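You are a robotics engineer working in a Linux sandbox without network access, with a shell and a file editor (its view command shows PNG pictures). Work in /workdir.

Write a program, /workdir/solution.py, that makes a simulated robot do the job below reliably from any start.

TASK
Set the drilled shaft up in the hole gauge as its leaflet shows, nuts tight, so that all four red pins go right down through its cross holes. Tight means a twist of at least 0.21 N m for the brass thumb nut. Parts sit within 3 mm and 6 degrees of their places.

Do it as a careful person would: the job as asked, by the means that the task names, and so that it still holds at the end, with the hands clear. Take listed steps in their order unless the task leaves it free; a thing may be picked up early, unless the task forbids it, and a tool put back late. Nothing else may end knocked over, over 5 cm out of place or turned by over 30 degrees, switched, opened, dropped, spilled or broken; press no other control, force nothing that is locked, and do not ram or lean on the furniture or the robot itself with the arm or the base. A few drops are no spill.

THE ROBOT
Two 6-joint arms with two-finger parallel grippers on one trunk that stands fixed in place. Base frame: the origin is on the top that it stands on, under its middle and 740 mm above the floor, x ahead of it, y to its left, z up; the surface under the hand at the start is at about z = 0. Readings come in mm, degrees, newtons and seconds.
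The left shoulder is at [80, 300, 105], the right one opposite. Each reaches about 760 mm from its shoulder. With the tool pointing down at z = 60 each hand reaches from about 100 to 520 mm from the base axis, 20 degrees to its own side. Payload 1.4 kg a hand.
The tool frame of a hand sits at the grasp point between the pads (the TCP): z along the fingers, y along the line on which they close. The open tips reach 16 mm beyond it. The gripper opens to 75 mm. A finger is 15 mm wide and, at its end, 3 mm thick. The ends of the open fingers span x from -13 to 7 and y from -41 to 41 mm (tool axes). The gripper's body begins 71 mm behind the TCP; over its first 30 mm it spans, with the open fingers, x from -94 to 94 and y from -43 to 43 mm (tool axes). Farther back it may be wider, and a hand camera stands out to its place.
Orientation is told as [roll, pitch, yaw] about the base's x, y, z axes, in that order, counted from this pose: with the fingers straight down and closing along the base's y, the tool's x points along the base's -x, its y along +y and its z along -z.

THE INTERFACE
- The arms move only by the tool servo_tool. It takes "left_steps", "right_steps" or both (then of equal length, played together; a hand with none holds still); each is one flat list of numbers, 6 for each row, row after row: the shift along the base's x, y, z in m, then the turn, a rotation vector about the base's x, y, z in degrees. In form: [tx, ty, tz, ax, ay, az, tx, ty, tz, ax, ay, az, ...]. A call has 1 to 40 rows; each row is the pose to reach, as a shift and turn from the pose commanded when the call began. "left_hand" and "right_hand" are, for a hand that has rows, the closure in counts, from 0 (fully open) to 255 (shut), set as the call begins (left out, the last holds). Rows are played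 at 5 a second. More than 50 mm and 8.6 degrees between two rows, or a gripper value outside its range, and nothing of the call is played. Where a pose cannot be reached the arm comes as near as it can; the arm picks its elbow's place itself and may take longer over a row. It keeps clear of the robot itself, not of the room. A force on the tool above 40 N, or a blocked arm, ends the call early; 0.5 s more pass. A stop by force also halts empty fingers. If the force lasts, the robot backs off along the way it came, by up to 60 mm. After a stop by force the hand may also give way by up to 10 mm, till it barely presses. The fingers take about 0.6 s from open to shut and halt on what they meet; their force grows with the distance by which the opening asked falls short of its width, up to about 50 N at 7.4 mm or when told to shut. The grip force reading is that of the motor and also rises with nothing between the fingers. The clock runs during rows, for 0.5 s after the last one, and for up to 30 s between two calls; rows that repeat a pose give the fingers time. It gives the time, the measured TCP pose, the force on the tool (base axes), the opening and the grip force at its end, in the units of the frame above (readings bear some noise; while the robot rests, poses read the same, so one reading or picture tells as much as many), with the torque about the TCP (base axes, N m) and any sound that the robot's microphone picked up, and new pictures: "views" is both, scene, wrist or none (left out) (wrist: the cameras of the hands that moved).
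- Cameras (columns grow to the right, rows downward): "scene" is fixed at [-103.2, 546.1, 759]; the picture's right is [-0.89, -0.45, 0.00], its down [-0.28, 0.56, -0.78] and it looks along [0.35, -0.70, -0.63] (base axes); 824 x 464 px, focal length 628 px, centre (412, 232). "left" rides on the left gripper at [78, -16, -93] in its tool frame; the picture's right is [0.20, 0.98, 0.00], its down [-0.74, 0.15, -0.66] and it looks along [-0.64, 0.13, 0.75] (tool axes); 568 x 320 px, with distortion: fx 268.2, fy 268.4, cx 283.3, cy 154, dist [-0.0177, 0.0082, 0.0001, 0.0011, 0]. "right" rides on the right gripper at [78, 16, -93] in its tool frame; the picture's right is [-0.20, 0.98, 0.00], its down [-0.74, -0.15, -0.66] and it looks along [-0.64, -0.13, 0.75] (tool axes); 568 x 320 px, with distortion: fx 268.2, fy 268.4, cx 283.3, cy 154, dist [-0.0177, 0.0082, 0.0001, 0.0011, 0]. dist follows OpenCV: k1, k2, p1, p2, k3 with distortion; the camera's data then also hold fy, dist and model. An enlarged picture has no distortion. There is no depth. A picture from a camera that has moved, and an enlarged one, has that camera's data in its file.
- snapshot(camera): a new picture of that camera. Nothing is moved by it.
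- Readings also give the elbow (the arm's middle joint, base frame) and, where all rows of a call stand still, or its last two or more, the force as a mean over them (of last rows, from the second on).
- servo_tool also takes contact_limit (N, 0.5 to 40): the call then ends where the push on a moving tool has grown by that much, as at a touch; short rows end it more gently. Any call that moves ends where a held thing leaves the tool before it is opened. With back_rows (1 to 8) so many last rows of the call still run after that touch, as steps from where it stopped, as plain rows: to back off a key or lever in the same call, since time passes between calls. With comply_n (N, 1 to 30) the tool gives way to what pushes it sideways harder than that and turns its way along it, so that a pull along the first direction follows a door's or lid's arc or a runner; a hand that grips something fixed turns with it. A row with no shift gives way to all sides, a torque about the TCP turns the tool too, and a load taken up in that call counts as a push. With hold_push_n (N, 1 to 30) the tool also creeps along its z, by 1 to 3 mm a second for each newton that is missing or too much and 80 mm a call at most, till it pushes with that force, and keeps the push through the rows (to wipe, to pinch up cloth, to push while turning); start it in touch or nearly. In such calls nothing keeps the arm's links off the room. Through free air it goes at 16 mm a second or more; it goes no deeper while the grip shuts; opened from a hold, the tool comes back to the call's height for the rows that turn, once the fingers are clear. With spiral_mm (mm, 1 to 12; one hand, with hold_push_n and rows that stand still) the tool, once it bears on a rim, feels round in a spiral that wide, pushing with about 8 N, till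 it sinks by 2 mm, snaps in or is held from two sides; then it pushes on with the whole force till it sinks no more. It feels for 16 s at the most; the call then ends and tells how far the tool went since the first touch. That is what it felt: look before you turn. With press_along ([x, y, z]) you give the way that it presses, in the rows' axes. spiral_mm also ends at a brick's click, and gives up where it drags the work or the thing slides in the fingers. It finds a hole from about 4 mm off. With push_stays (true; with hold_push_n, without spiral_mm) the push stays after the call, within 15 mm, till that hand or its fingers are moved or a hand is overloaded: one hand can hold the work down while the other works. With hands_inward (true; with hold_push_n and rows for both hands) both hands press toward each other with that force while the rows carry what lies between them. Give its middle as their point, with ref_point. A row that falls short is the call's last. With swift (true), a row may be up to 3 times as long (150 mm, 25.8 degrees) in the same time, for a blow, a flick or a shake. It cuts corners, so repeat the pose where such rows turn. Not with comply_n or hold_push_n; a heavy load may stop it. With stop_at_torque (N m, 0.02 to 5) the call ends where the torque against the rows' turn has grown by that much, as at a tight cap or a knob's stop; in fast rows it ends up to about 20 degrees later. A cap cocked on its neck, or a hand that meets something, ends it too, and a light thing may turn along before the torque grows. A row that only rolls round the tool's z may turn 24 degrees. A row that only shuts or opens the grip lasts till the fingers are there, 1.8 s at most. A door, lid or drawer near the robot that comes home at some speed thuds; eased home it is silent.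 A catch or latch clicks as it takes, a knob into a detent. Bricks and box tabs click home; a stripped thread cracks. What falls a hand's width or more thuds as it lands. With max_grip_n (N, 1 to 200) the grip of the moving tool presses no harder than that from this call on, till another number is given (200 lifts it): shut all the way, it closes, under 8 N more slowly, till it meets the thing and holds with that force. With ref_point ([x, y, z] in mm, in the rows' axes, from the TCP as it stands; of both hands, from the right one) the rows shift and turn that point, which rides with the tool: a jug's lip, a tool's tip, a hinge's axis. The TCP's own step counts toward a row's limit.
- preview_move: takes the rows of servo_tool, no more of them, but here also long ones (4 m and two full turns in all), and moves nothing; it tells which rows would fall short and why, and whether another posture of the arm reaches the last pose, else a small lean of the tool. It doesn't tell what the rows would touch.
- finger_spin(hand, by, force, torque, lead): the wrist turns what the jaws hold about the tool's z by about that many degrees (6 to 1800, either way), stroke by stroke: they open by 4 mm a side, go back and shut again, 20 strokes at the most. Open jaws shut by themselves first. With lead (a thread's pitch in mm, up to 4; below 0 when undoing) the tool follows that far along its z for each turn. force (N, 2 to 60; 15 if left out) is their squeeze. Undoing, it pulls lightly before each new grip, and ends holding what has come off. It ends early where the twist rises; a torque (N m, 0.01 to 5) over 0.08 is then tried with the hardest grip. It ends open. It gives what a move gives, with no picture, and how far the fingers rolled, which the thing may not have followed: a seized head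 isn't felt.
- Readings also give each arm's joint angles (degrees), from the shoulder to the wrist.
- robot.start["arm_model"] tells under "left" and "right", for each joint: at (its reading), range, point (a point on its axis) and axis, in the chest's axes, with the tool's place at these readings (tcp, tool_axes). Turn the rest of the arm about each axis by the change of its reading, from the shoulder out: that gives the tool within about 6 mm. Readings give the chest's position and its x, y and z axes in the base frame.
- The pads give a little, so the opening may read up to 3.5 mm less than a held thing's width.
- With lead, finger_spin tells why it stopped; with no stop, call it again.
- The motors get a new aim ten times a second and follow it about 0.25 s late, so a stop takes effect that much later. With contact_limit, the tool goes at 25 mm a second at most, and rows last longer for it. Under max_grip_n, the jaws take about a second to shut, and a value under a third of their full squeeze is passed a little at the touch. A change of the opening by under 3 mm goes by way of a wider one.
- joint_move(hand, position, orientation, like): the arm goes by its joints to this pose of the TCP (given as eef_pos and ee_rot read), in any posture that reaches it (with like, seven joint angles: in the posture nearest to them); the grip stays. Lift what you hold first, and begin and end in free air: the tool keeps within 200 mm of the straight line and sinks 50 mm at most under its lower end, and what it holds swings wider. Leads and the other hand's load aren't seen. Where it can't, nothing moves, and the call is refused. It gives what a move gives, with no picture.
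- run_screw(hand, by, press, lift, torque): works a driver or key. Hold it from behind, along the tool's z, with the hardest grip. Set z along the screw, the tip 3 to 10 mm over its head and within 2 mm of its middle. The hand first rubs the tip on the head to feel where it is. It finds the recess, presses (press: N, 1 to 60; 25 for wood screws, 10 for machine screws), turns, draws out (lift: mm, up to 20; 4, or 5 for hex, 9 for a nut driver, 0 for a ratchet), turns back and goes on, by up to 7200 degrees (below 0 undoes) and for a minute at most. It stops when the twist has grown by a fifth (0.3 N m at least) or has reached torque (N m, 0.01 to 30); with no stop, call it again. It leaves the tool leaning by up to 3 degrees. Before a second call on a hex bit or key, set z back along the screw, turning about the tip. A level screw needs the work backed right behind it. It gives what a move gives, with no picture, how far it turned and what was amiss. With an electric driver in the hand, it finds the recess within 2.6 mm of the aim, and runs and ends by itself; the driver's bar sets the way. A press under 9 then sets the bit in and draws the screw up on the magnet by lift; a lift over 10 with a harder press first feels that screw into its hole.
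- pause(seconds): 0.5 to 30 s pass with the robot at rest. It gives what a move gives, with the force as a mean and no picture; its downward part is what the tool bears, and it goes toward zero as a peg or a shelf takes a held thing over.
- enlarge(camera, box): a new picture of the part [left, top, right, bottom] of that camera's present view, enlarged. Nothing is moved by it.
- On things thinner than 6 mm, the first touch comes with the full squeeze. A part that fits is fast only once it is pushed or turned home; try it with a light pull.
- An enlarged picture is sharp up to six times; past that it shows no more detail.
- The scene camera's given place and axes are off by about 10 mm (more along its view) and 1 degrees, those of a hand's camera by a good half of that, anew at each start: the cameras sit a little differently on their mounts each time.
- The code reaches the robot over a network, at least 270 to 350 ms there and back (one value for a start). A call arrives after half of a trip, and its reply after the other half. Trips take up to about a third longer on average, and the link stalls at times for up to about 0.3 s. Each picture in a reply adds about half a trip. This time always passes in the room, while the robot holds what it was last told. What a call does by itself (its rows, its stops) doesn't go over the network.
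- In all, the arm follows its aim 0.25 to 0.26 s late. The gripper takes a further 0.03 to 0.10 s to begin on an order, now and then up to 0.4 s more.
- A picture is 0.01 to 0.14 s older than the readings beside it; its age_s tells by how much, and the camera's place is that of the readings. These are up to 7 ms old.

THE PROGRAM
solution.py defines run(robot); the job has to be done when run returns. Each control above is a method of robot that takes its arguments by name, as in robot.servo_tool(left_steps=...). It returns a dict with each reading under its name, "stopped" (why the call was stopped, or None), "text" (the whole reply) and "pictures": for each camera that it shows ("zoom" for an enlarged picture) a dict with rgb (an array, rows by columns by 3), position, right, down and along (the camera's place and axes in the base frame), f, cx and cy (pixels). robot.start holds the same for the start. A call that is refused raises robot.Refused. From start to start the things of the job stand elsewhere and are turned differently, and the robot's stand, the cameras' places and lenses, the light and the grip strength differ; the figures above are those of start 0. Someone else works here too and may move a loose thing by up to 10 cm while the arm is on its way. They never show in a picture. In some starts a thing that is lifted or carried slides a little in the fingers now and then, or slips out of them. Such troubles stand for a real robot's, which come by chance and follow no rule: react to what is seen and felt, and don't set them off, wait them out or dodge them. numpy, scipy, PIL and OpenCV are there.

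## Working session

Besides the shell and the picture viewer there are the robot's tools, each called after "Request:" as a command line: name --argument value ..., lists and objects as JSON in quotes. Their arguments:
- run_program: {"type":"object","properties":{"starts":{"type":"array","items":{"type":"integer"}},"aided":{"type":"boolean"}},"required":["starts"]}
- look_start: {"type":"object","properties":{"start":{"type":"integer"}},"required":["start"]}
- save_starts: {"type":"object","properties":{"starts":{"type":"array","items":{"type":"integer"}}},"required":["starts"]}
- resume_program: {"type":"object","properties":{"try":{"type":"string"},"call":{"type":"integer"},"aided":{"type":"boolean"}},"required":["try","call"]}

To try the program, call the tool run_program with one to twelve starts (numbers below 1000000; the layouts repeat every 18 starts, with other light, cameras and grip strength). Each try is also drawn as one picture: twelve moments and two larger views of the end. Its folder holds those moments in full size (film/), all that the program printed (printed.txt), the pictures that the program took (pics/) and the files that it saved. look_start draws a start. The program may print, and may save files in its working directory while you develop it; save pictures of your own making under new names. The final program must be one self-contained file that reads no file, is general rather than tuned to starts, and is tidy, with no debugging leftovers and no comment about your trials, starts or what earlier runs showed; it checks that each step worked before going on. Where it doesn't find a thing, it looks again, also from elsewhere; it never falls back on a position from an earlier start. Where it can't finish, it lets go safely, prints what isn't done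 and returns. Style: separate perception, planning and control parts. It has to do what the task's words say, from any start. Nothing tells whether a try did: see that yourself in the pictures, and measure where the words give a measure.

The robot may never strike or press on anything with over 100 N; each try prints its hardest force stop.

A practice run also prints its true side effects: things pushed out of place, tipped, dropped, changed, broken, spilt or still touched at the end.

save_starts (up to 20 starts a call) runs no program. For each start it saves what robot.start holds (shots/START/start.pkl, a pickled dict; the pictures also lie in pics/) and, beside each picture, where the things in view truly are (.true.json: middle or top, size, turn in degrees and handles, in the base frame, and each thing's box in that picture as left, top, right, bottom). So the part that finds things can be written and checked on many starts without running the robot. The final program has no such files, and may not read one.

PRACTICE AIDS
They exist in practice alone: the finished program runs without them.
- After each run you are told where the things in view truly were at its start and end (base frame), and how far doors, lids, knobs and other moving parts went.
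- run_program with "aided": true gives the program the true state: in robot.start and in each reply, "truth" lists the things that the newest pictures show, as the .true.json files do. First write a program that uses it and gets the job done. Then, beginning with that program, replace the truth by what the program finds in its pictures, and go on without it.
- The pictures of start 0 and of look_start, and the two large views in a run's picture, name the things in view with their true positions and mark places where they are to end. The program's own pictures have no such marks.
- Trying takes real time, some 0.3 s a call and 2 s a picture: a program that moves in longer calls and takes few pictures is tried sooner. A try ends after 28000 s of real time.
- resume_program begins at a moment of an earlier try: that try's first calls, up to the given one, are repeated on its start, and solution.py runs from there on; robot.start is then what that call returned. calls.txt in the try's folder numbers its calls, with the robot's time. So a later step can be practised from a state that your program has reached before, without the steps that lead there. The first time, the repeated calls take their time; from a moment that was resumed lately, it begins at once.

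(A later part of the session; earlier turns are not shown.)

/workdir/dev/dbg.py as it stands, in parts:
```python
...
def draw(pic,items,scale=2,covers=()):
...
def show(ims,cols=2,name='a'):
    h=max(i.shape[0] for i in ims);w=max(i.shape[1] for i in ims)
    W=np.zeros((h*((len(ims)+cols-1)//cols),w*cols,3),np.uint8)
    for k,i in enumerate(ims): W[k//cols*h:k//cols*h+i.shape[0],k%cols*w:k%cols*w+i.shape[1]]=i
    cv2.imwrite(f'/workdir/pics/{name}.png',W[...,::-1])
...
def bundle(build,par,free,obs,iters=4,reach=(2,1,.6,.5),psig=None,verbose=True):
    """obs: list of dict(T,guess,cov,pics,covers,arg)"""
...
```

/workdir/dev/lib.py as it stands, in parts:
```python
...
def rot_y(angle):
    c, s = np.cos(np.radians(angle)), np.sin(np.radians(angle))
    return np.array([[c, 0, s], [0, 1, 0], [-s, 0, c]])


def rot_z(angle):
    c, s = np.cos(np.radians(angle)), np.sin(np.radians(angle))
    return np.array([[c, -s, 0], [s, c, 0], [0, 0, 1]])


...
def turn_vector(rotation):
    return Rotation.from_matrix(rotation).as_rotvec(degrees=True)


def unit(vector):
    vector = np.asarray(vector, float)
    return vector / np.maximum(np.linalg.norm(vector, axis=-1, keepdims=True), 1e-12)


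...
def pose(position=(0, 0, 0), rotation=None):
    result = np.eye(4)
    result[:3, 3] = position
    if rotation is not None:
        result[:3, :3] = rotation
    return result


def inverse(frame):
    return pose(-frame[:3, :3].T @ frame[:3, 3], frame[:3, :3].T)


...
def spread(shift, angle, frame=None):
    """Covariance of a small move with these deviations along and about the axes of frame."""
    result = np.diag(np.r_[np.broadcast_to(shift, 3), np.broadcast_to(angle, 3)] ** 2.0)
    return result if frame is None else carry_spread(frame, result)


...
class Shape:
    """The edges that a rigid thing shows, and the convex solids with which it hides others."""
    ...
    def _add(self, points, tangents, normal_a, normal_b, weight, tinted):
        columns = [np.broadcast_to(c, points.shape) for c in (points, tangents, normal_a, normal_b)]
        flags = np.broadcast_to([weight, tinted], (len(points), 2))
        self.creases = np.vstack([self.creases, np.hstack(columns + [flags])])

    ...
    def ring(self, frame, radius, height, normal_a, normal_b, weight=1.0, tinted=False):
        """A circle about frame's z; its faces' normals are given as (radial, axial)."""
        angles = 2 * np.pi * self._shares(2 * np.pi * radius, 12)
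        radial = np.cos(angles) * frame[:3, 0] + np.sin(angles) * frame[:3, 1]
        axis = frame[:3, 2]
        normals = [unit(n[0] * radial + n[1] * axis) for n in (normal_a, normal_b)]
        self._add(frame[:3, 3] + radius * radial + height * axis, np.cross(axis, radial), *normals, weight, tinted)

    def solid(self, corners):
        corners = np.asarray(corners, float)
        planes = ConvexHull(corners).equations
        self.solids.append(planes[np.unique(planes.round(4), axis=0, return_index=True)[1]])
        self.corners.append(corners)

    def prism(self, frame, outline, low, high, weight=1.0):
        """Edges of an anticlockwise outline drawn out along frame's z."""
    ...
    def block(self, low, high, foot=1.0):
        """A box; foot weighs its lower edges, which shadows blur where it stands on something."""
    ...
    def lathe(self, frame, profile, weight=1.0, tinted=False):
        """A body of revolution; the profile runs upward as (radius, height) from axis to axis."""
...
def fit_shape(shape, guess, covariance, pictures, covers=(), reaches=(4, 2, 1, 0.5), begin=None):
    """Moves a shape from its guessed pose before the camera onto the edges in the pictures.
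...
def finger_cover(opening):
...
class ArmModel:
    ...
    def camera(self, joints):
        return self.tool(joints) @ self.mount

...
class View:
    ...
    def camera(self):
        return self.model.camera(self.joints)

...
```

Request:
run_program --starts '[11,3]'

```text
start 11: the program crashed; ended at 0 s after 0 calls; force stops 0; side effects: none; picture: runs/007_start11/film.png
truly, at the start (base frame, mm): vee block middle [159.0, -168.0, 15.0], turned -79.0 degrees; vee block middle [193.0, -325.0, 15.0], turned 65.0 degrees; drilled shaft middle [450.0, 94.0, 21.0], turned -89.0 degrees; gauge bar middle [434.0, -146.0, 6.0], turned 80.0 degrees; check pin middle [279.0, 176.0, 30.0], turned 63.0 degrees; check pin middle [318.0, 156.0, 30.0], turned 63.0 degrees; check pin middle [259.0, 137.0, 30.0], turned 63.0 degrees; check pin middle [383.0, 51.0, 7.0], turned 51.0 degrees; brass thumb nut middle [240.0, -221.0, 8.0], turned 164.0 degrees; brass thumb nut middle [310.0, -228.0, 8.0], turned 129.0 degrees; long pillar middle [382.0, 256.0, 52.0], turned 90.0 degrees; roller shaft middle [382.0, 368.0, 75.0], turned 90.0 degrees; thumb nut middle [322.0, 256.0, 16.0], turned 90.0 degrees; toothed pulley middle [322.0, 368.0, 15.0], turned 90.0 degrees; kitting board middle [292.0, 312.0, 17.0], turned -90.0 degrees; feed roller middle [262.0, 312.0, 19.0], turned 90.0 degrees
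truly, at the end (base frame, mm): vee block middle [159.0, -168.0, 15.0], turned -79.0 degrees; vee block middle [193.0, -325.0, 15.0], turned 65.0 degrees; drilled shaft middle [450.0, 94.0, 21.0], turned -89.0 degrees; gauge bar middle [434.0, -146.0, 6.0], turned 80.0 degrees; check pin middle [279.0, 176.0, 30.0], turned 63.0 degrees; check pin middle [318.0, 156.0, 30.0], turned 63.0 degrees; check pin middle [259.0, 137.0, 30.0], turned 63.0 degrees; check pin middle [383.0, 51.0, 7.0], turned 51.0 degrees; brass thumb nut middle [240.0, -221.0, 8.0], turned 164.0 degrees; brass thumb nut middle [310.0, -228.0, 8.0], turned 129.0 degrees; long pillar middle [382.0, 256.0, 52.0], turned 90.0 degrees; roller shaft middle [382.0, 368.0, 75.0], turned 90.0 degrees; thumb nut middle [322.0, 256.0, 16.0], turned 90.0 degrees; toothed pulley middle [322.0, 368.0, 15.0], turned 90.0 degrees; kitting board middle [292.0, 312.0, 17.0], turned -90.0 degrees; feed roller middle [262.0, 312.0, 19.0], turned 90.0 degrees
Traceback (most recent call last):
  File "solution.py", line 3, in <module>
    from e2 import run
  File "/workdir/dev/e2.py", line 2, in <module>
    import t_base,truth
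  File "/workdir/dev/t_base.py", line 2, in <module>
    fpar,mounts=pickle.load(open('finger.pkl','rb'))
                            ~~~~^^^^^^^^^^^^^^^^^^^
FileNotFoundError: [Errno 2] No such file or directory: 'finger.pkl'

start 3: the program crashed; ended at 0 s after 0 calls; force stops 0; side effects: none; picture: runs/007_start3/film.png
truly, at the start (base frame, mm): vee block middle [158.0, 1.0, 15.0], turned 166.0 degrees; vee block middle [416.0, -62.0, 15.0], turned -116.0 degrees; drilled shaft middle [417.0, 65.0, 21.0], turned -88.0 degrees; gauge bar middle [430.0, -260.0, 6.0], turned -89.0 degrees; check pin middle [169.0, 188.0, 7.0], turned 109.0 degrees; check pin middle [351.0, 185.0, 30.0], turned 77.0 degrees; check pin middle [134.0, 98.0, 7.0], turned -144.0 degrees; check pin middle [322.0, 125.0, 30.0], turned -90.0 degrees; brass thumb nut middle [291.0, -263.0, 8.0], turned -119.0 degrees; brass thumb nut middle [233.0, -336.0, 8.0], turned 22.0 degrees; long pillar middle [382.0, 256.0, 52.0], turned 90.0 degrees; roller shaft middle [382.0, 368.0, 75.0], turned 90.0 degrees; toothed pulley middle [322.0, 368.0, 15.0], turned 90.0 degrees; kitting board middle [292.0, 312.0, 17.0], turned -90.0 degrees; feed roller middle [262.0, 312.0, 19.0], turned 90.0 degrees; pin holder middle [324.0, 169.0, 18.0], turned -103.0 degrees
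truly, at the end (base frame, mm): vee block middle [158.0, 1.0, 15.0], turned 166.0 degrees; vee block middle [416.0, -62.0, 15.0], turned -116.0 degrees; drilled shaft middle [417.0, 65.0, 21.0], turned -88.0 degrees; gauge bar middle [430.0, -260.0, 6.0], turned -89.0 degrees; check pin middle [169.0, 188.0, 7.0], turned 109.0 degrees; check pin middle [351.0, 185.0, 30.0], turned 77.0 degrees; check pin middle [134.0, 98.0, 7.0], turned -144.0 degrees; check pin middle [322.0, 125.0, 30.0], turned -90.0 degrees; brass thumb nut middle [291.0, -263.0, 8.0], turned -119.0 degrees; brass thumb nut middle [233.0, -336.0, 8.0], turned 22.0 degrees; long pillar middle [382.0, 256.0, 52.0], turned 90.0 degrees; roller shaft middle [382.0, 368.0, 75.0], turned 90.0 degrees; toothed pulley middle [322.0, 368.0, 15.0], turned 90.0 degrees; kitting board middle [292.0, 312.0, 17.0], turned -90.0 degrees; feed roller middle [262.0, 312.0, 19.0], turned 90.0 degrees; pin holder middle [324.0, 169.0, 18.0], turned -103.0 degrees
Traceback (most recent call last):
  File "solution.py", line 3, in <module>
    from e2 import run
  File "/workdir/dev/e2.py", line 2, in <module>
    import t_base,truth
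  File "/workdir/dev/t_base.py", line 2, in <module>
    fpar,mounts=pickle.load(open('finger.pkl','rb'))
                            ~~~~^^^^^^^^^^^^^^^^^^^
FileNotFoundError: [Errno 2] No such file or directory: 'finger.pkl'
```

```bash
cd /workdir/dev; sed -i "s#open('finger.pkl'#open('/workdir/dev/finger.pkl'#" t_base.py; cd /tmp && python3 -c "
import sys;sys.path.insert(0,'/workdir/dev');import e2"
```

```text
(no output)
```

Request:
run_program --starts '[11,3]'

```text
start 11: the program ran to its end; ended at 375 s after 122 calls; force stops 0; side effects: none; picture: runs/008_start11/film.png
truly, at the start (base frame, mm): vee block middle [159.0, -168.0, 15.0], turned -79.0 degrees; vee block middle [193.0, -325.0, 15.0], turned 65.0 degrees; drilled shaft middle [450.0, 94.0, 21.0], turned -89.0 degrees; gauge bar middle [434.0, -146.0, 6.0], turned 80.0 degrees; check pin middle [279.0, 176.0, 30.0], turned 63.0 degrees; check pin middle [318.0, 156.0, 30.0], turned 63.0 degrees; check pin middle [259.0, 137.0, 30.0], turned 63.0 degrees; check pin middle [383.0, 51.0, 7.0], turned 51.0 degrees; brass thumb nut middle [240.0, -221.0, 8.0], turned 164.0 degrees; brass thumb nut middle [310.0, -228.0, 8.0], turned 129.0 degrees; long pillar middle [382.0, 256.0, 52.0], turned 90.0 degrees; roller shaft middle [382.0, 368.0, 75.0], turned 90.0 degrees; thumb nut middle [322.0, 256.0, 16.0], turned 90.0 degrees; toothed pulley middle [322.0, 368.0, 15.0], turned 90.0 degrees; kitting board middle [292.0, 312.0, 17.0], turned -90.0 degrees; feed roller middle [262.0, 312.0, 19.0], turned 90.0 degrees
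truly, at the end (base frame, mm): vee block middle [159.0, -168.0, 15.0], turned -79.0 degrees; vee block middle [193.0, -325.0, 15.0], turned 65.0 degrees; drilled shaft middle [450.0, 94.0, 21.0], turned -89.0 degrees; gauge bar middle [434.0, -146.0, 6.0], turned 80.0 degrees; check pin middle [279.0, 176.0, 30.0], turned 63.0 degrees; check pin middle [318.0, 156.0, 30.0], turned 63.0 degrees; check pin middle [259.0, 137.0, 30.0], turned 63.0 degrees; check pin middle [383.0, 51.0, 7.0], turned 51.0 degrees; brass thumb nut middle [240.0, -221.0, 8.0], turned 164.0 degrees; brass thumb nut middle [263.0, -303.0, 8.0], turned 124.0 degrees; roller shaft middle [382.0, 368.0, 75.0], turned 90.0 degrees; short sleeve middle [262.0, 368.0, 23.0], turned 90.0 degrees; feed unit base middle [261.0, 510.0, 63.0], turned -90.0 degrees; bronze bush middle [202.0, 368.0, 17.0], turned 90.0 degrees; toothed pulley middle [322.0, 368.0, 15.0], turned 90.0 degrees; feed roller middle [262.0, 312.0, 19.0], turned 90.0 degrees
right mount 0.9019729628793131 [ 7.98  2.3  -3.79  0.22  0.58 -0.49] 9 0.8749979145463642 [-0.31  0.07 -1.55 -0.86 -1.87 -1.93] [0.05 0.25 0.07 0.44] [-1.18 -2.05 -9.7  -0.69 -1.23 -0.08]
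left mount 0.9270704763596492 [-0.81  5.3   1.49 -0.09 -0.1  -0.39] 9 0.7216013824919582 [-0.28 -0.1  -1.43 -0.32 -2.33  3.12] [0.07 0.22 0.11 0.33] [ 0.49  5.71 -7.97  0.34 -1.06  0.07]

start 3: the program ran to its end; ended at 333 s after 118 calls; force stops 0; side effects: none; picture: runs/008_start3/film.png
truly, at the start (base frame, mm): vee block middle [158.0, 1.0, 15.0], turned 166.0 degrees; vee block middle [416.0, -62.0, 15.0], turned -116.0 degrees; drilled shaft middle [417.0, 65.0, 21.0], turned -88.0 degrees; gauge bar middle [430.0, -260.0, 6.0], turned -89.0 degrees; check pin middle [169.0, 188.0, 7.0], turned 109.0 degrees; check pin middle [351.0, 185.0, 30.0], turned 77.0 degrees; check pin middle [134.0, 98.0, 7.0], turned -144.0 degrees; check pin middle [322.0, 125.0, 30.0], turned -90.0 degrees; brass thumb nut middle [291.0, -263.0, 8.0], turned -119.0 degrees; brass thumb nut middle [233.0, -336.0, 8.0], turned 22.0 degrees; long pillar middle [382.0, 256.0, 52.0], turned 90.0 degrees; roller shaft middle [382.0, 368.0, 75.0], turned 90.0 degrees; toothed pulley middle [322.0, 368.0, 15.0], turned 90.0 degrees; kitting board middle [292.0, 312.0, 17.0], turned -90.0 degrees; feed roller middle [262.0, 312.0, 19.0], turned 90.0 degrees; pin holder middle [324.0, 169.0, 18.0], turned -103.0 degrees
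truly, at the end (base frame, mm): vee block middle [158.0, 1.0, 15.0], turned 166.0 degrees; vee block middle [416.0, -62.0, 15.0], turned -116.0 degrees; drilled shaft middle [417.0, 65.0, 21.0], turned -88.0 degrees; gauge bar middle [430.0, -260.0, 6.0], turned -89.0 degrees; check pin middle [351.0, 185.0, 30.0], turned 77.0 degrees; check pin middle [134.0, 98.0, 7.0], turned -144.0 degrees; check pin middle [322.0, 125.0, 30.0], turned -90.0 degrees; brass thumb nut middle [291.0, -263.0, 8.0], turned -119.0 degrees; brass thumb nut middle [233.0, -336.0, 8.0], turned 22.0 degrees; roller shaft middle [382.0, 368.0, 75.0], turned 90.0 degrees; short sleeve middle [262.0, 368.0, 23.0], turned 90.0 degrees; bronze bush middle [202.0, 368.0, 17.0], turned 90.0 degrees; feed unit base middle [261.0, 510.0, 63.0], turned -90.0 degrees; toothed pulley middle [322.0, 368.0, 15.0], turned 90.0 degrees; feed roller middle [262.0, 312.0, 19.0], turned 90.0 degrees; feed roller middle [202.0, 312.0, 19.0], turned 90.0 degrees
right mount 0.8692283019598793 [ 2.75  2.34  5.04 -0.85  0.01 -0.25] 7 1.0446928265600344 [ 0.6  -0.06 -2.29 -1.51  0.43 -2.42] [0.09 0.21 0.19 0.14] [ -6.36  -0.78 -13.82  -0.17  -1.33   0.15]
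left mount 0.8105266004876045 [-0.74 -2.11 -2.48 -0.33 -0.07  0.33] 9 0.898212467865052 [ 0.5   0.07 -0.77  0.79  1.21  0.99] [0.04 0.18 0.06 0.34] [ 6.5   0.04 -6.97 -0.02 -1.1  -0.12]
```

```bash
cd /workdir/dev; python3 - <<'E'
from dbg import *
log,models,G=pickle.load(open('../runs/008_start11/log.pkl','rb'))
L=[e for e in log if len(e['pics'])>1]
print([(i,e['what'] if isinstance(e['what'],str) else e['what']['name']) for i,e in enumerate(L)])
def crop(p): 
    im=p.rgb;h,w=im.shape[:2];return im[:,w//2-190:w//2+190]
show([crop(e['pics'][1]) for e in L[:16]],4,'a');show([crop(e['pics'][1]) for e in L[16:]],5,'b')
E
```

```text
[(0, 'brass thumb nut'), (1, 'brass thumb nut'), (2, 'brass thumb nut'), (3, 'brass thumb nut'), (4, 'brass thumb nut'), (5, 'brass thumb nut'), (6, 'gauge bar'), (7, 'gauge bar'), (8, 'gauge bar'), (9, 'gauge bar'), (10, 'gauge bar'), (11, 'gauge bar'), (12, 'vee block'), (13, 'vee block'), (14, 'vee block'), (15, 'vee block'), (16, 'vee block'), (17, 'vee block'), (18, 'base'), (19, 'base'), (20, 'base'), (21, 'base'), (22, 'base'), (23, 'base'), (24, 'check pin'), (25, 'check pin'), (26, 'check pin'), (27, 'check pin'), (28, 'check pin'), (29, 'check pin'), (30, 'check pin'), (31, 'check pin'), (32, 'check pin'), (33, 'check pin'), (34, 'check pin'), (35, 'check pin'), (36, 'drilled shaft'), (37, 'drilled shaft'), (38, 'drilled shaft'), (39, 'drilled shaft'), (40, 'drilled shaft'), (41, 'drilled shaft')]
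```

View /workdir/pics/a.png

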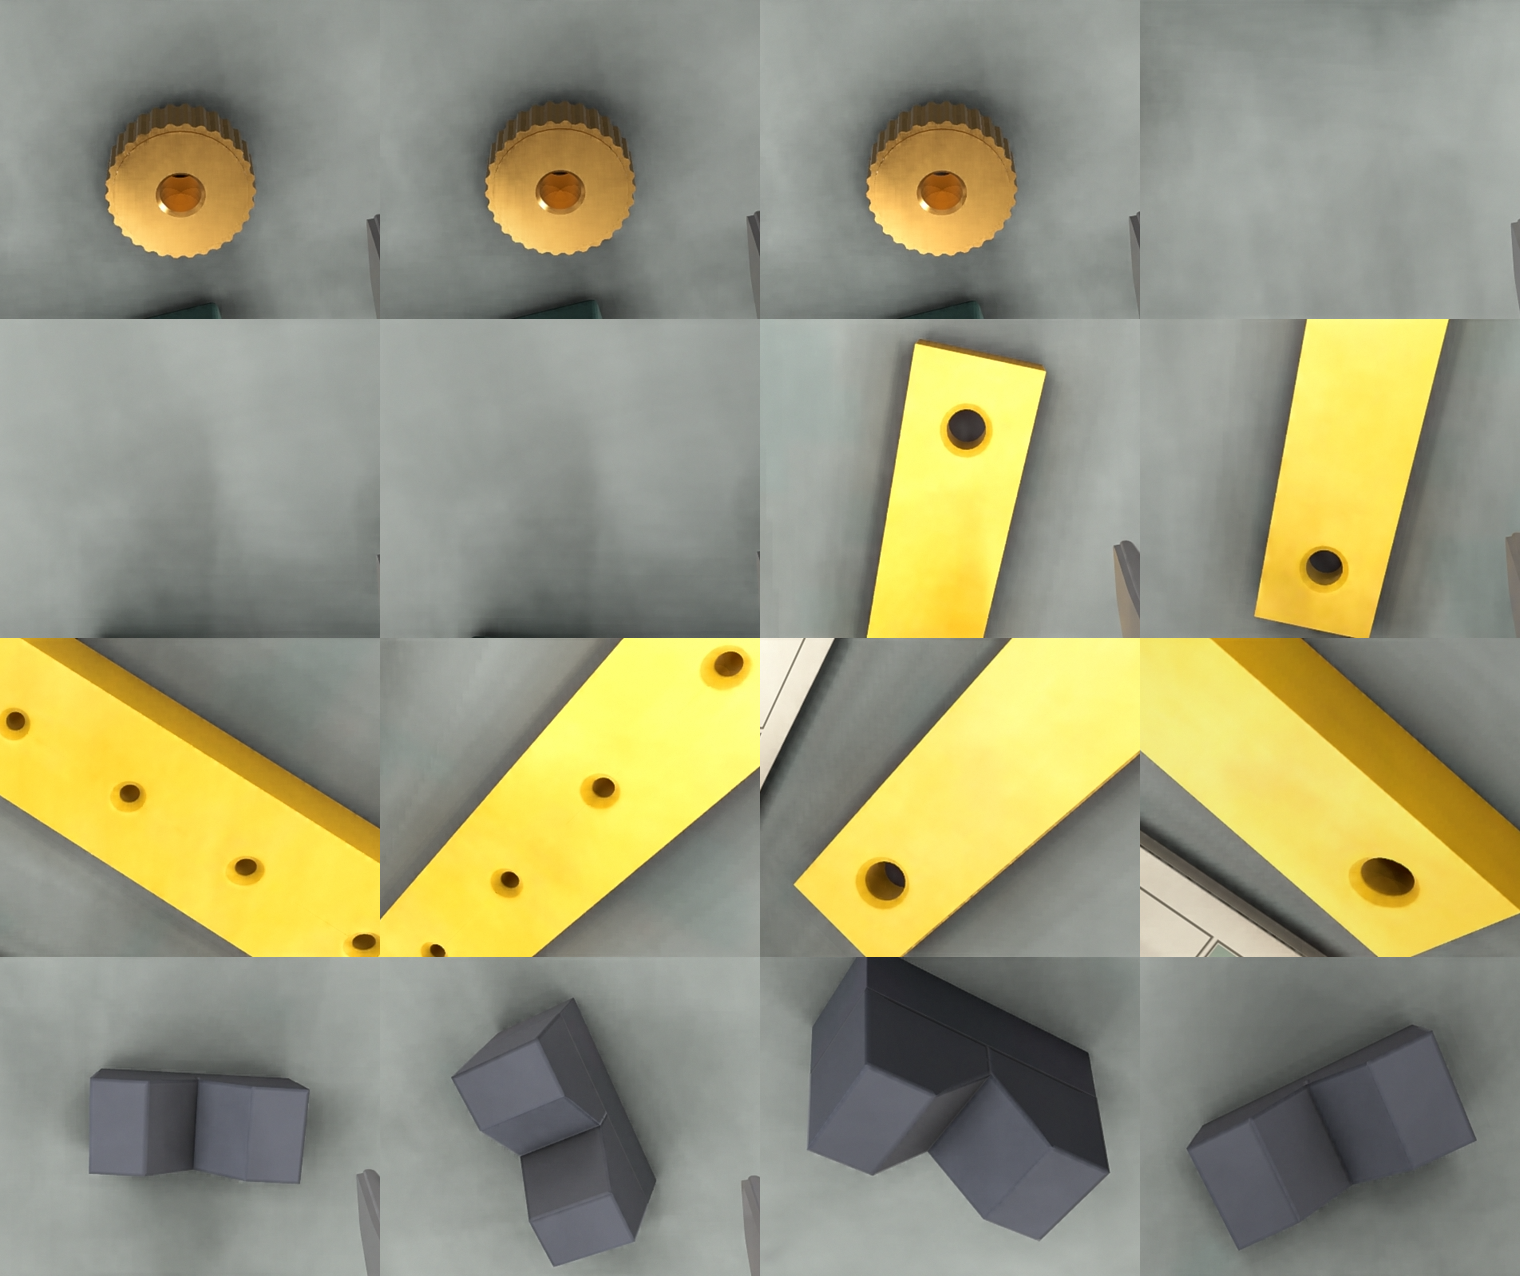

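View /workdir/pics/b.png

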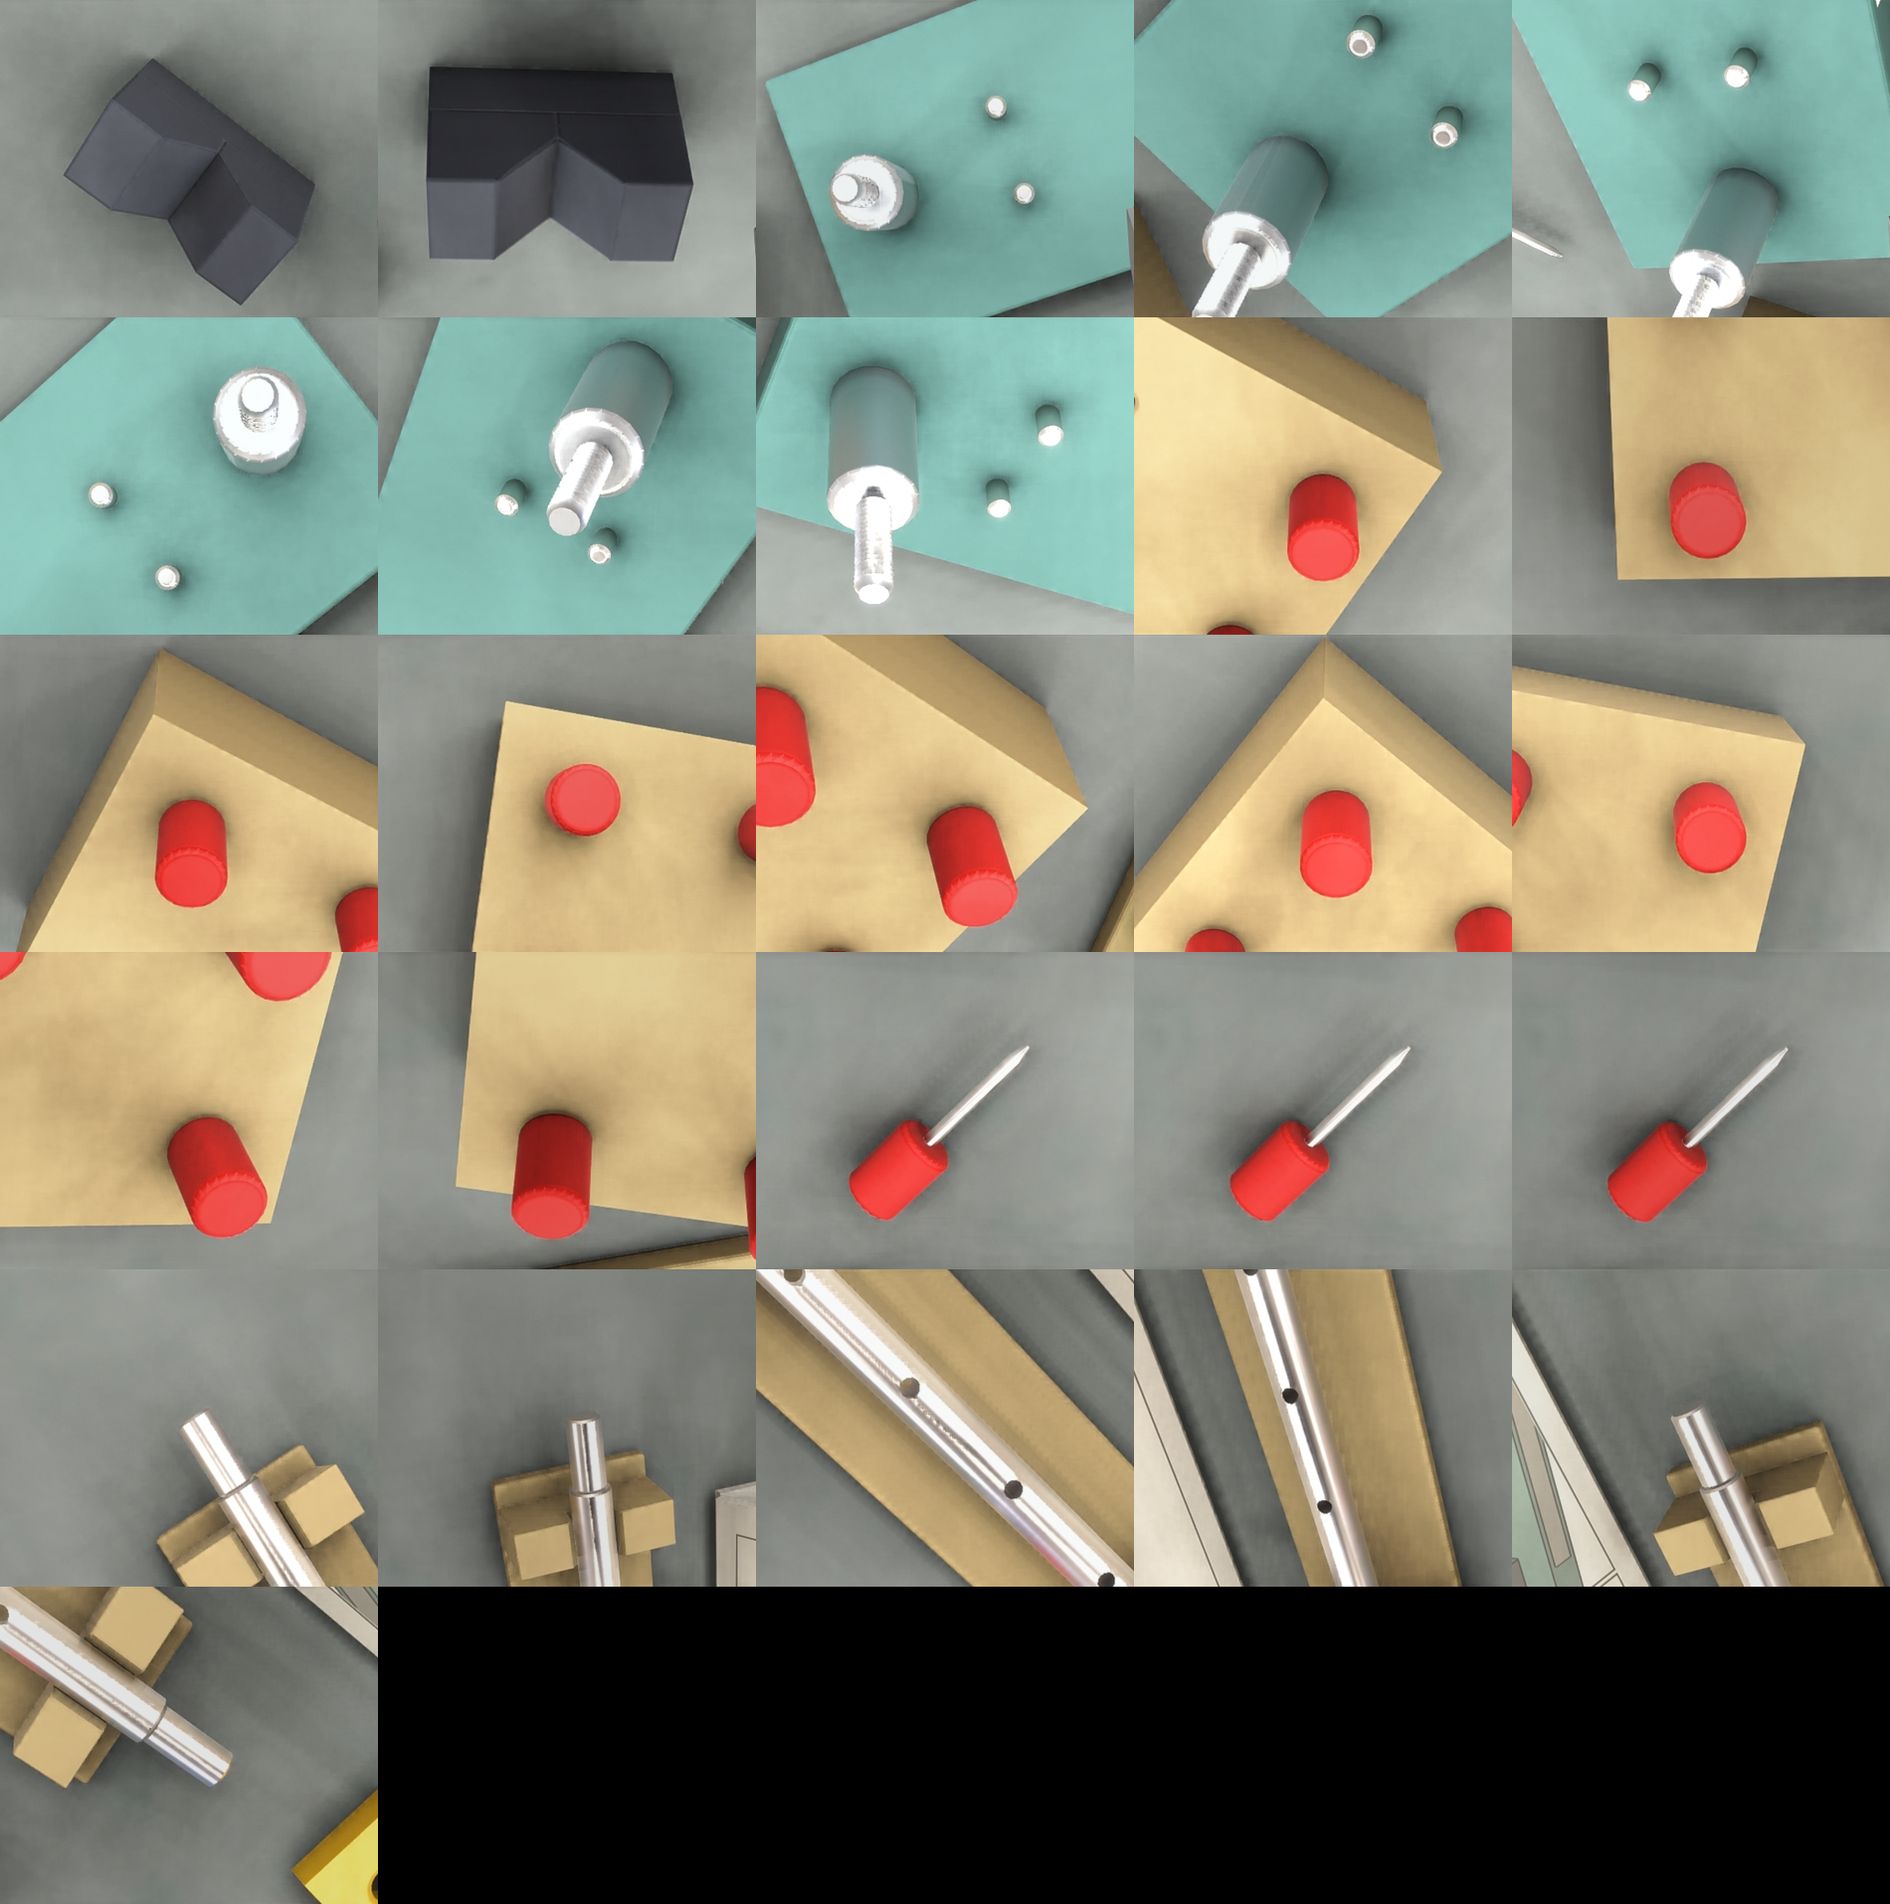

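```bash
cd /workdir/dev; cat > t_parts.py <<'E'
from dbg import *
import t_base
def red(c): return np.clip((c[...,0]-np.maximum(c[...,1],c[...,2]))/(c.sum(-1)+30)*8-1.2,0,1)
def yellow(c): return np.clip(((c[...,0]+c[...,1])/2-c[...,2])/(c.sum(-1)+30)*10-.4,0,1)
ALONG=pose(rotation=np.array([Y,Z,X]).T)
def vee(p,a=None):
    s=Shape(None,1.5);W,H=p['W'],p['H']
    s.prism(ALONG,[(-W,0),(W,0),(W,H),(p['vw'],H),(0,H-p['vd']),(-p['vw'],H),(-W,H)],-p['T'],p['T'])
    for sg in (1,-1): s.solid([(x,sg*y,z) for x in(-p['T'],p['T']) for y,z in ((0,0),(W,0),(W,H),(p['vw'],H),(0,H-p['vd']))])
    return s
def nut(p,a=None):
    s=Shape(yellow,1.5);s.lathe(pose(),[(0,p['hh']),(p['R'],p['hh']),(p['R'],16),(0,16)],tinted=True);s.lathe(pose(),[(0,0),(p['hr'],0),(p['hr'],p['hh']),(0,p['hh'])],.5,True)
    s.ring(pose(),p['cr'],16,(0,1),(-1,1));return s
def bar(p,a=None):
    s=Shape(yellow,2.5);s.block((-p['L'],-p['W'],0),(p['L'],p['W'],p['H']));s.solids=[];s.solid(list(itertools.product((-116,116),(-14,14),(0,10.3))))
    for x,r,c in [(sg*x,r,c) for sg in(1,-1) for x,r,c in((p['x1'],p['r'],p['c']),(p['x2'],p['r'],p['c']),(p['x3'],p['R'],p['C']))]:
        s.ring(pose((x,0,0)),r+c,p['H'],(0,1),(-1,1));s.ring(pose((x,0,0)),r,p['H']-c*p['k'],(-1,1),(-1,0))
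    return s
def shaft(p,a=None):
    s=Shape(None,2.5);s.lathe(ALONG,[(0,-p['L']),(p['r'],-p['L']),(p['r'],-p['S']),(p['R'],-p['S']),(p['R'],p['S']),(p['r'],p['S']),(p['r'],p['L']),(0,p['L'])])
    A=np.radians(np.arange(15,360,30.));rad=np.c_[np.cos(A),np.sin(A),0*A]
    for x in (p['x1'],p['x2'],p['x3'],p['x4']):
        P=p['hr']*rad;P[:,2]=np.sqrt(p['R']**2-P[:,1]**2);n=unit(P*(0,1,1));s._add(P+x*X,unit(np.cross(n,rad)),n,n,2,False)
    return s
def pin(p,a=None):
    s=Shape(red,1.2);s.lathe(pose(),[(0,0),(p['R']-p['c'],0),(p['R'],p['c']),(p['R'],p['H']-p['c']),(p['R']-p['c'],p['H']),(0,p['H'])],tinted=True)
    if a: s.lathe(pose(),[(0,-p['L']),(p['t'],-p['L']),(p['r'],p['k']-p['L']),(p['r'],0),(0,0)])
    return s
P={'vee block':(vee,dict(W=23,H=30,T=10,vw=11,vd=11),'H T vw vd'),'brass thumb nut':(nut,dict(R=14.6,hh=5,hr=8,cr=4.8),'hh cr'),
 'gauge bar':(bar,dict(L=116,W=14,H=12,x1=13,x2=39,x3=101.4,r=1.9,c=1.3,R=4.4,C=1.4,k=1),'W H x1 x2 x3 r c R C k'),
 'drilled shaft':(shaft,dict(L=90,r=4,S=74,R=5,x1=-39,x2=-13,x3=13,x4=39,hr=1.8),'r S R x1 x2 x3 x4 hr'),'check pin':(pin,dict(R=7,c=1,H=20,L=30,t=.4,r=1.5,k=4),'c H L t r k'),
 'base':(t_base.build,dict(h=15.1,px=101.4,pr=10,ph=50.2,pc=1.5,sr=4,sh=74.4,sc=.9,dx=61,dy=13,dr=3,dh=23,dc=1,L=125,W=45),'h px pr ph pc sr sh sc dx dy dr dh dc W')}
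if __name__=='__main__':
  ims=[]
  for name,(b,par,free) in P.items():
    obs=[]
    for s in (11,3):
        log,models,G=pickle.load(open(f'../runs/008_start{s}/log.pkl','rb'))
        for e in log:
            t=e['what']
            if not(t=='base'==name or isinstance(t,dict) and t['name']==name): continue
            for p in e['pics']: p.rgb=p.rgb.astype(np.float32)
            m=models[e['side']];cam=m.camera(e['joints']);arg=None;cov=spread((3,3,3),(1,1,2))
            if name=='base': Ws=[G]
            elif name=='check pin':
                arg=t['tilt']>45
                Ws=[pose(t['centre'],rot_z(y)@rot_y(-90))@pose((0,0,5)) for y in range(0,360,20)] if arg else [pose(np.add(t['centre'],(0,0,5)))]
                if arg: cov=spread(3,(10,1,1))
            else: Ws=[pose(np.array(t['centre'])*(1,1,name=='drilled shaft'),rot_z(t['yaw']+180*(t['yaw']>0)))]
            if name=='drilled shaft': cov=spread(3,(5,1,2))
            cv=[(finger_cover(75),inverse(m.mount),1.5)];sh=b(par,arg)
            W,f=max(((W,fit_shape(sh,inverse(cam)@W,cov,e['pics'],cv,(8,4,2,1))) for W in Ws),key=lambda x:x[1].support)
            if f.score>.55: obs.append(dict(T=f.pose,guess=inverse(cam)@W,cov=cov,pics=e['pics'],covers=cv,arg=arg,cam=cam,W=W))
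    print(name,len(obs))
    for r in ((2,1),(1,.6),(.6,.4)): par=bundle(b,par,free.split(),obs,3,r,verbose=r[0]<1,psig={k:2 for k in par})
    print('  scores',np.array([o['fit'].score for o in obs]))
    E=np.array([np.r_[o['W'][0,3],(o['cam']@o['T'])[:3,3]-o['W'][:3,3],turn_vector((o['cam']@o['T']@inverse(o['W']))[:3,:3])] for o in obs]);print('  x, err mean',E.mean(0),'std',E.std(0))
    for o in (obs[0],obs[-2]): ims.append(draw(o['pics'][1],[(b(par,o['arg']),o['T'])],1,o['covers'])[:,60:-60])
  show(ims,4)
E
time python3 t_parts.py
```

```text
vee block 12
score 0.90 H=29.97(0.08) T=9.97(0.01) vw=11.03(0.02) vd=11.04(0.05)
  scores [0.93 0.94 0.92 0.79 0.92 0.92 0.92 0.94 0.88 0.87 0.91 0.87]
  x, err mean [231.5    0.63   0.43  -1.43  -0.19  -0.29   0.08] std [107.45   0.82   1.63   1.76   0.26   0.2    0.46]
brass thumb nut 9
score 0.82 hh=7.10(0.11) cr=4.92(0.03)
  scores [0.84 0.83 0.84 0.8  0.82 0.84 0.8  0.79 0.84]
  x, err mean [254.67   3.94  -1.89   0.71  -0.09  -0.04   0.  ] std [25.85  2.31  1.18  0.98  0.14  0.09  0.  ]
gauge bar 12
score 0.98 W=14.00(0.01) H=11.75(0.06) x1=13.00(0.03) x2=39.00(0.04) x3=100.84(0.04) r=1.78(0.02) c=1.41(0.03) R=4.28(0.02) C=1.42(0.04) k=1.03(0.04)
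  scores [0.98 1.   1.   0.99 1.   1.   0.98 0.97 0.97 0.98 0.97 0.97]
  x, err mean [432.     2.04   0.43  -1.42  -0.15  -0.25  -0.23] std [2.   2.21 1.01 1.14 0.12 0.25 0.33]
drilled shaft 12
score 0.86 r=4.04(0.02) S=73.67(0.07) R=5.01(0.01) x1=-38.99(0.14) x2=-12.95(0.14) x3=13.15(0.14) x4=39.11(0.13) hr=1.61(0.02)
  scores [0.69 0.86 0.86 0.8  0.81 0.86 0.95 0.87 0.85 0.9  0.98 0.95]
  x, err mean [433.5    0.66  -0.91  -1.49   0.01  -0.06   0.05] std [16.5   1.07  0.66  0.57  0.28  1.13  0.34]
check pin 24
score 0.92 c=1.01(0.02) H=20.00(0.04) L=30.06(0.07) t=0.09(0.07) r=1.33(0.01) k=4.37(0.14)
  scores [0.94 0.91 0.92 0.95 0.92 0.91 0.93 0.94 0.94 0.94 0.93 0.93 0.89 0.89 0.93 0.88 0.88 0.88 0.92 0.88 0.92 0.97 0.95 0.97]
  x, err mean [277.28   1.25   0.45  -1.5    0.15  -0.14  -1.62] std [81.95  0.68  0.73  0.68  0.45  0.19  9.8 ]
base 12
score 0.91 h=15.58(0.12) px=101.17(0.04) pr=9.96(0.01) ph=50.61(0.14) pc=1.66(0.04) sr=3.95(0.02) sh=74.77(0.17) sc=0.99(0.04) dx=61.28(0.04) dy=12.96(0.02) dr=2.91(0.02) dh=24.15(0.13) dc=0.60(0.04) W=44.81(0.03)
  scores [0.93 0.9  0.88 0.96 0.95 0.86 0.89 0.9  0.88 0.96 0.96 0.89]
  x, err mean [286.6    0.37   0.05  -0.22   0.11  -0.2   -0.13] std [0.   1.12 0.75 1.44 0.25 0.18 0.16]
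real	0m16.691s
user	0m16.533s
sys	0m0.328s
```

View /workdir/pics/a.png

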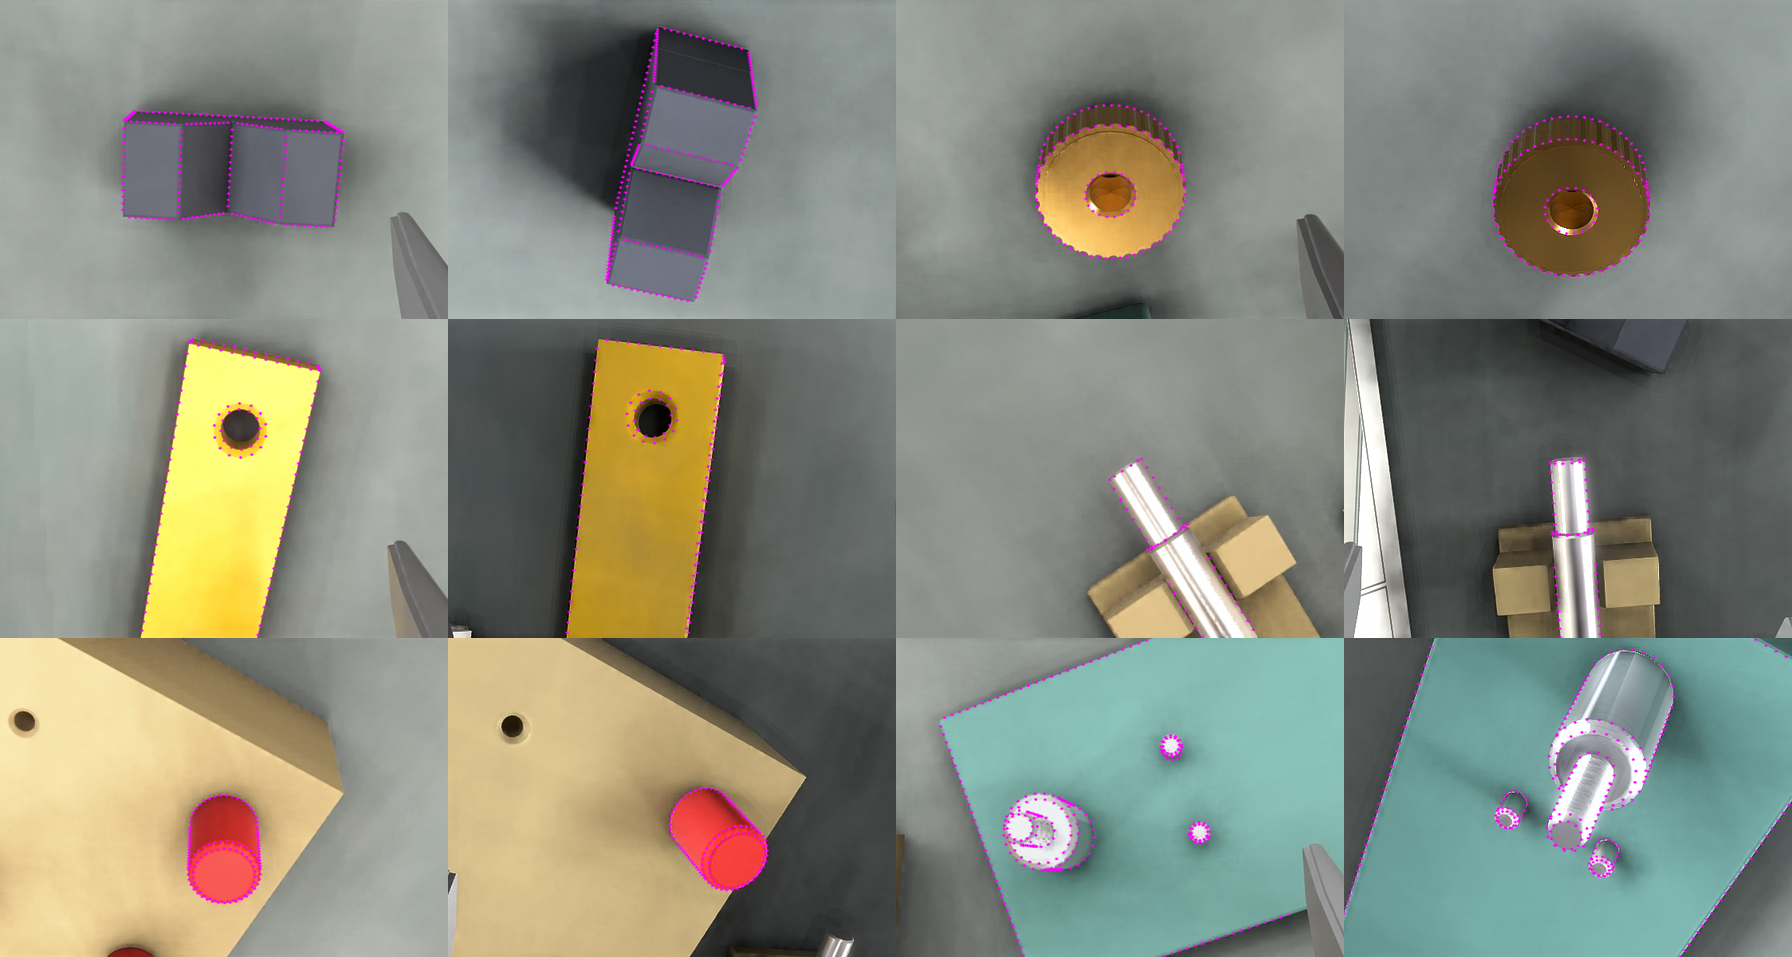

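```bash
cd /workdir/dev; python3 - <<'E'
from dbg import *
ims=[]
for s in range(18):
    for c in ('right',):
        ims.append(cv2.resize(cv2.imread(f'../shots/{s}/pics/000_{c}.png')[...,::-1],None,fx=.45,fy=.45,interpolation=cv2.INTER_AREA))
for s in (11,3):
    log,models,G=pickle.load(open(f'../runs/008_start{s}/log.pkl','rb'))
    ims+=[cv2.resize(e['pics'][0].rgb,None,fx=.45,fy=.45,interpolation=cv2.INTER_AREA) for e in log if e['what']=='survey']
    ims+=[cv2.resize(e['pics'][0].rgb,None,fx=.45,fy=.45,interpolation=cv2.INTER_AREA) for e in log if e['what']=='cal'][::5]
show(ims,6)
E
```

```text
(no output)
```

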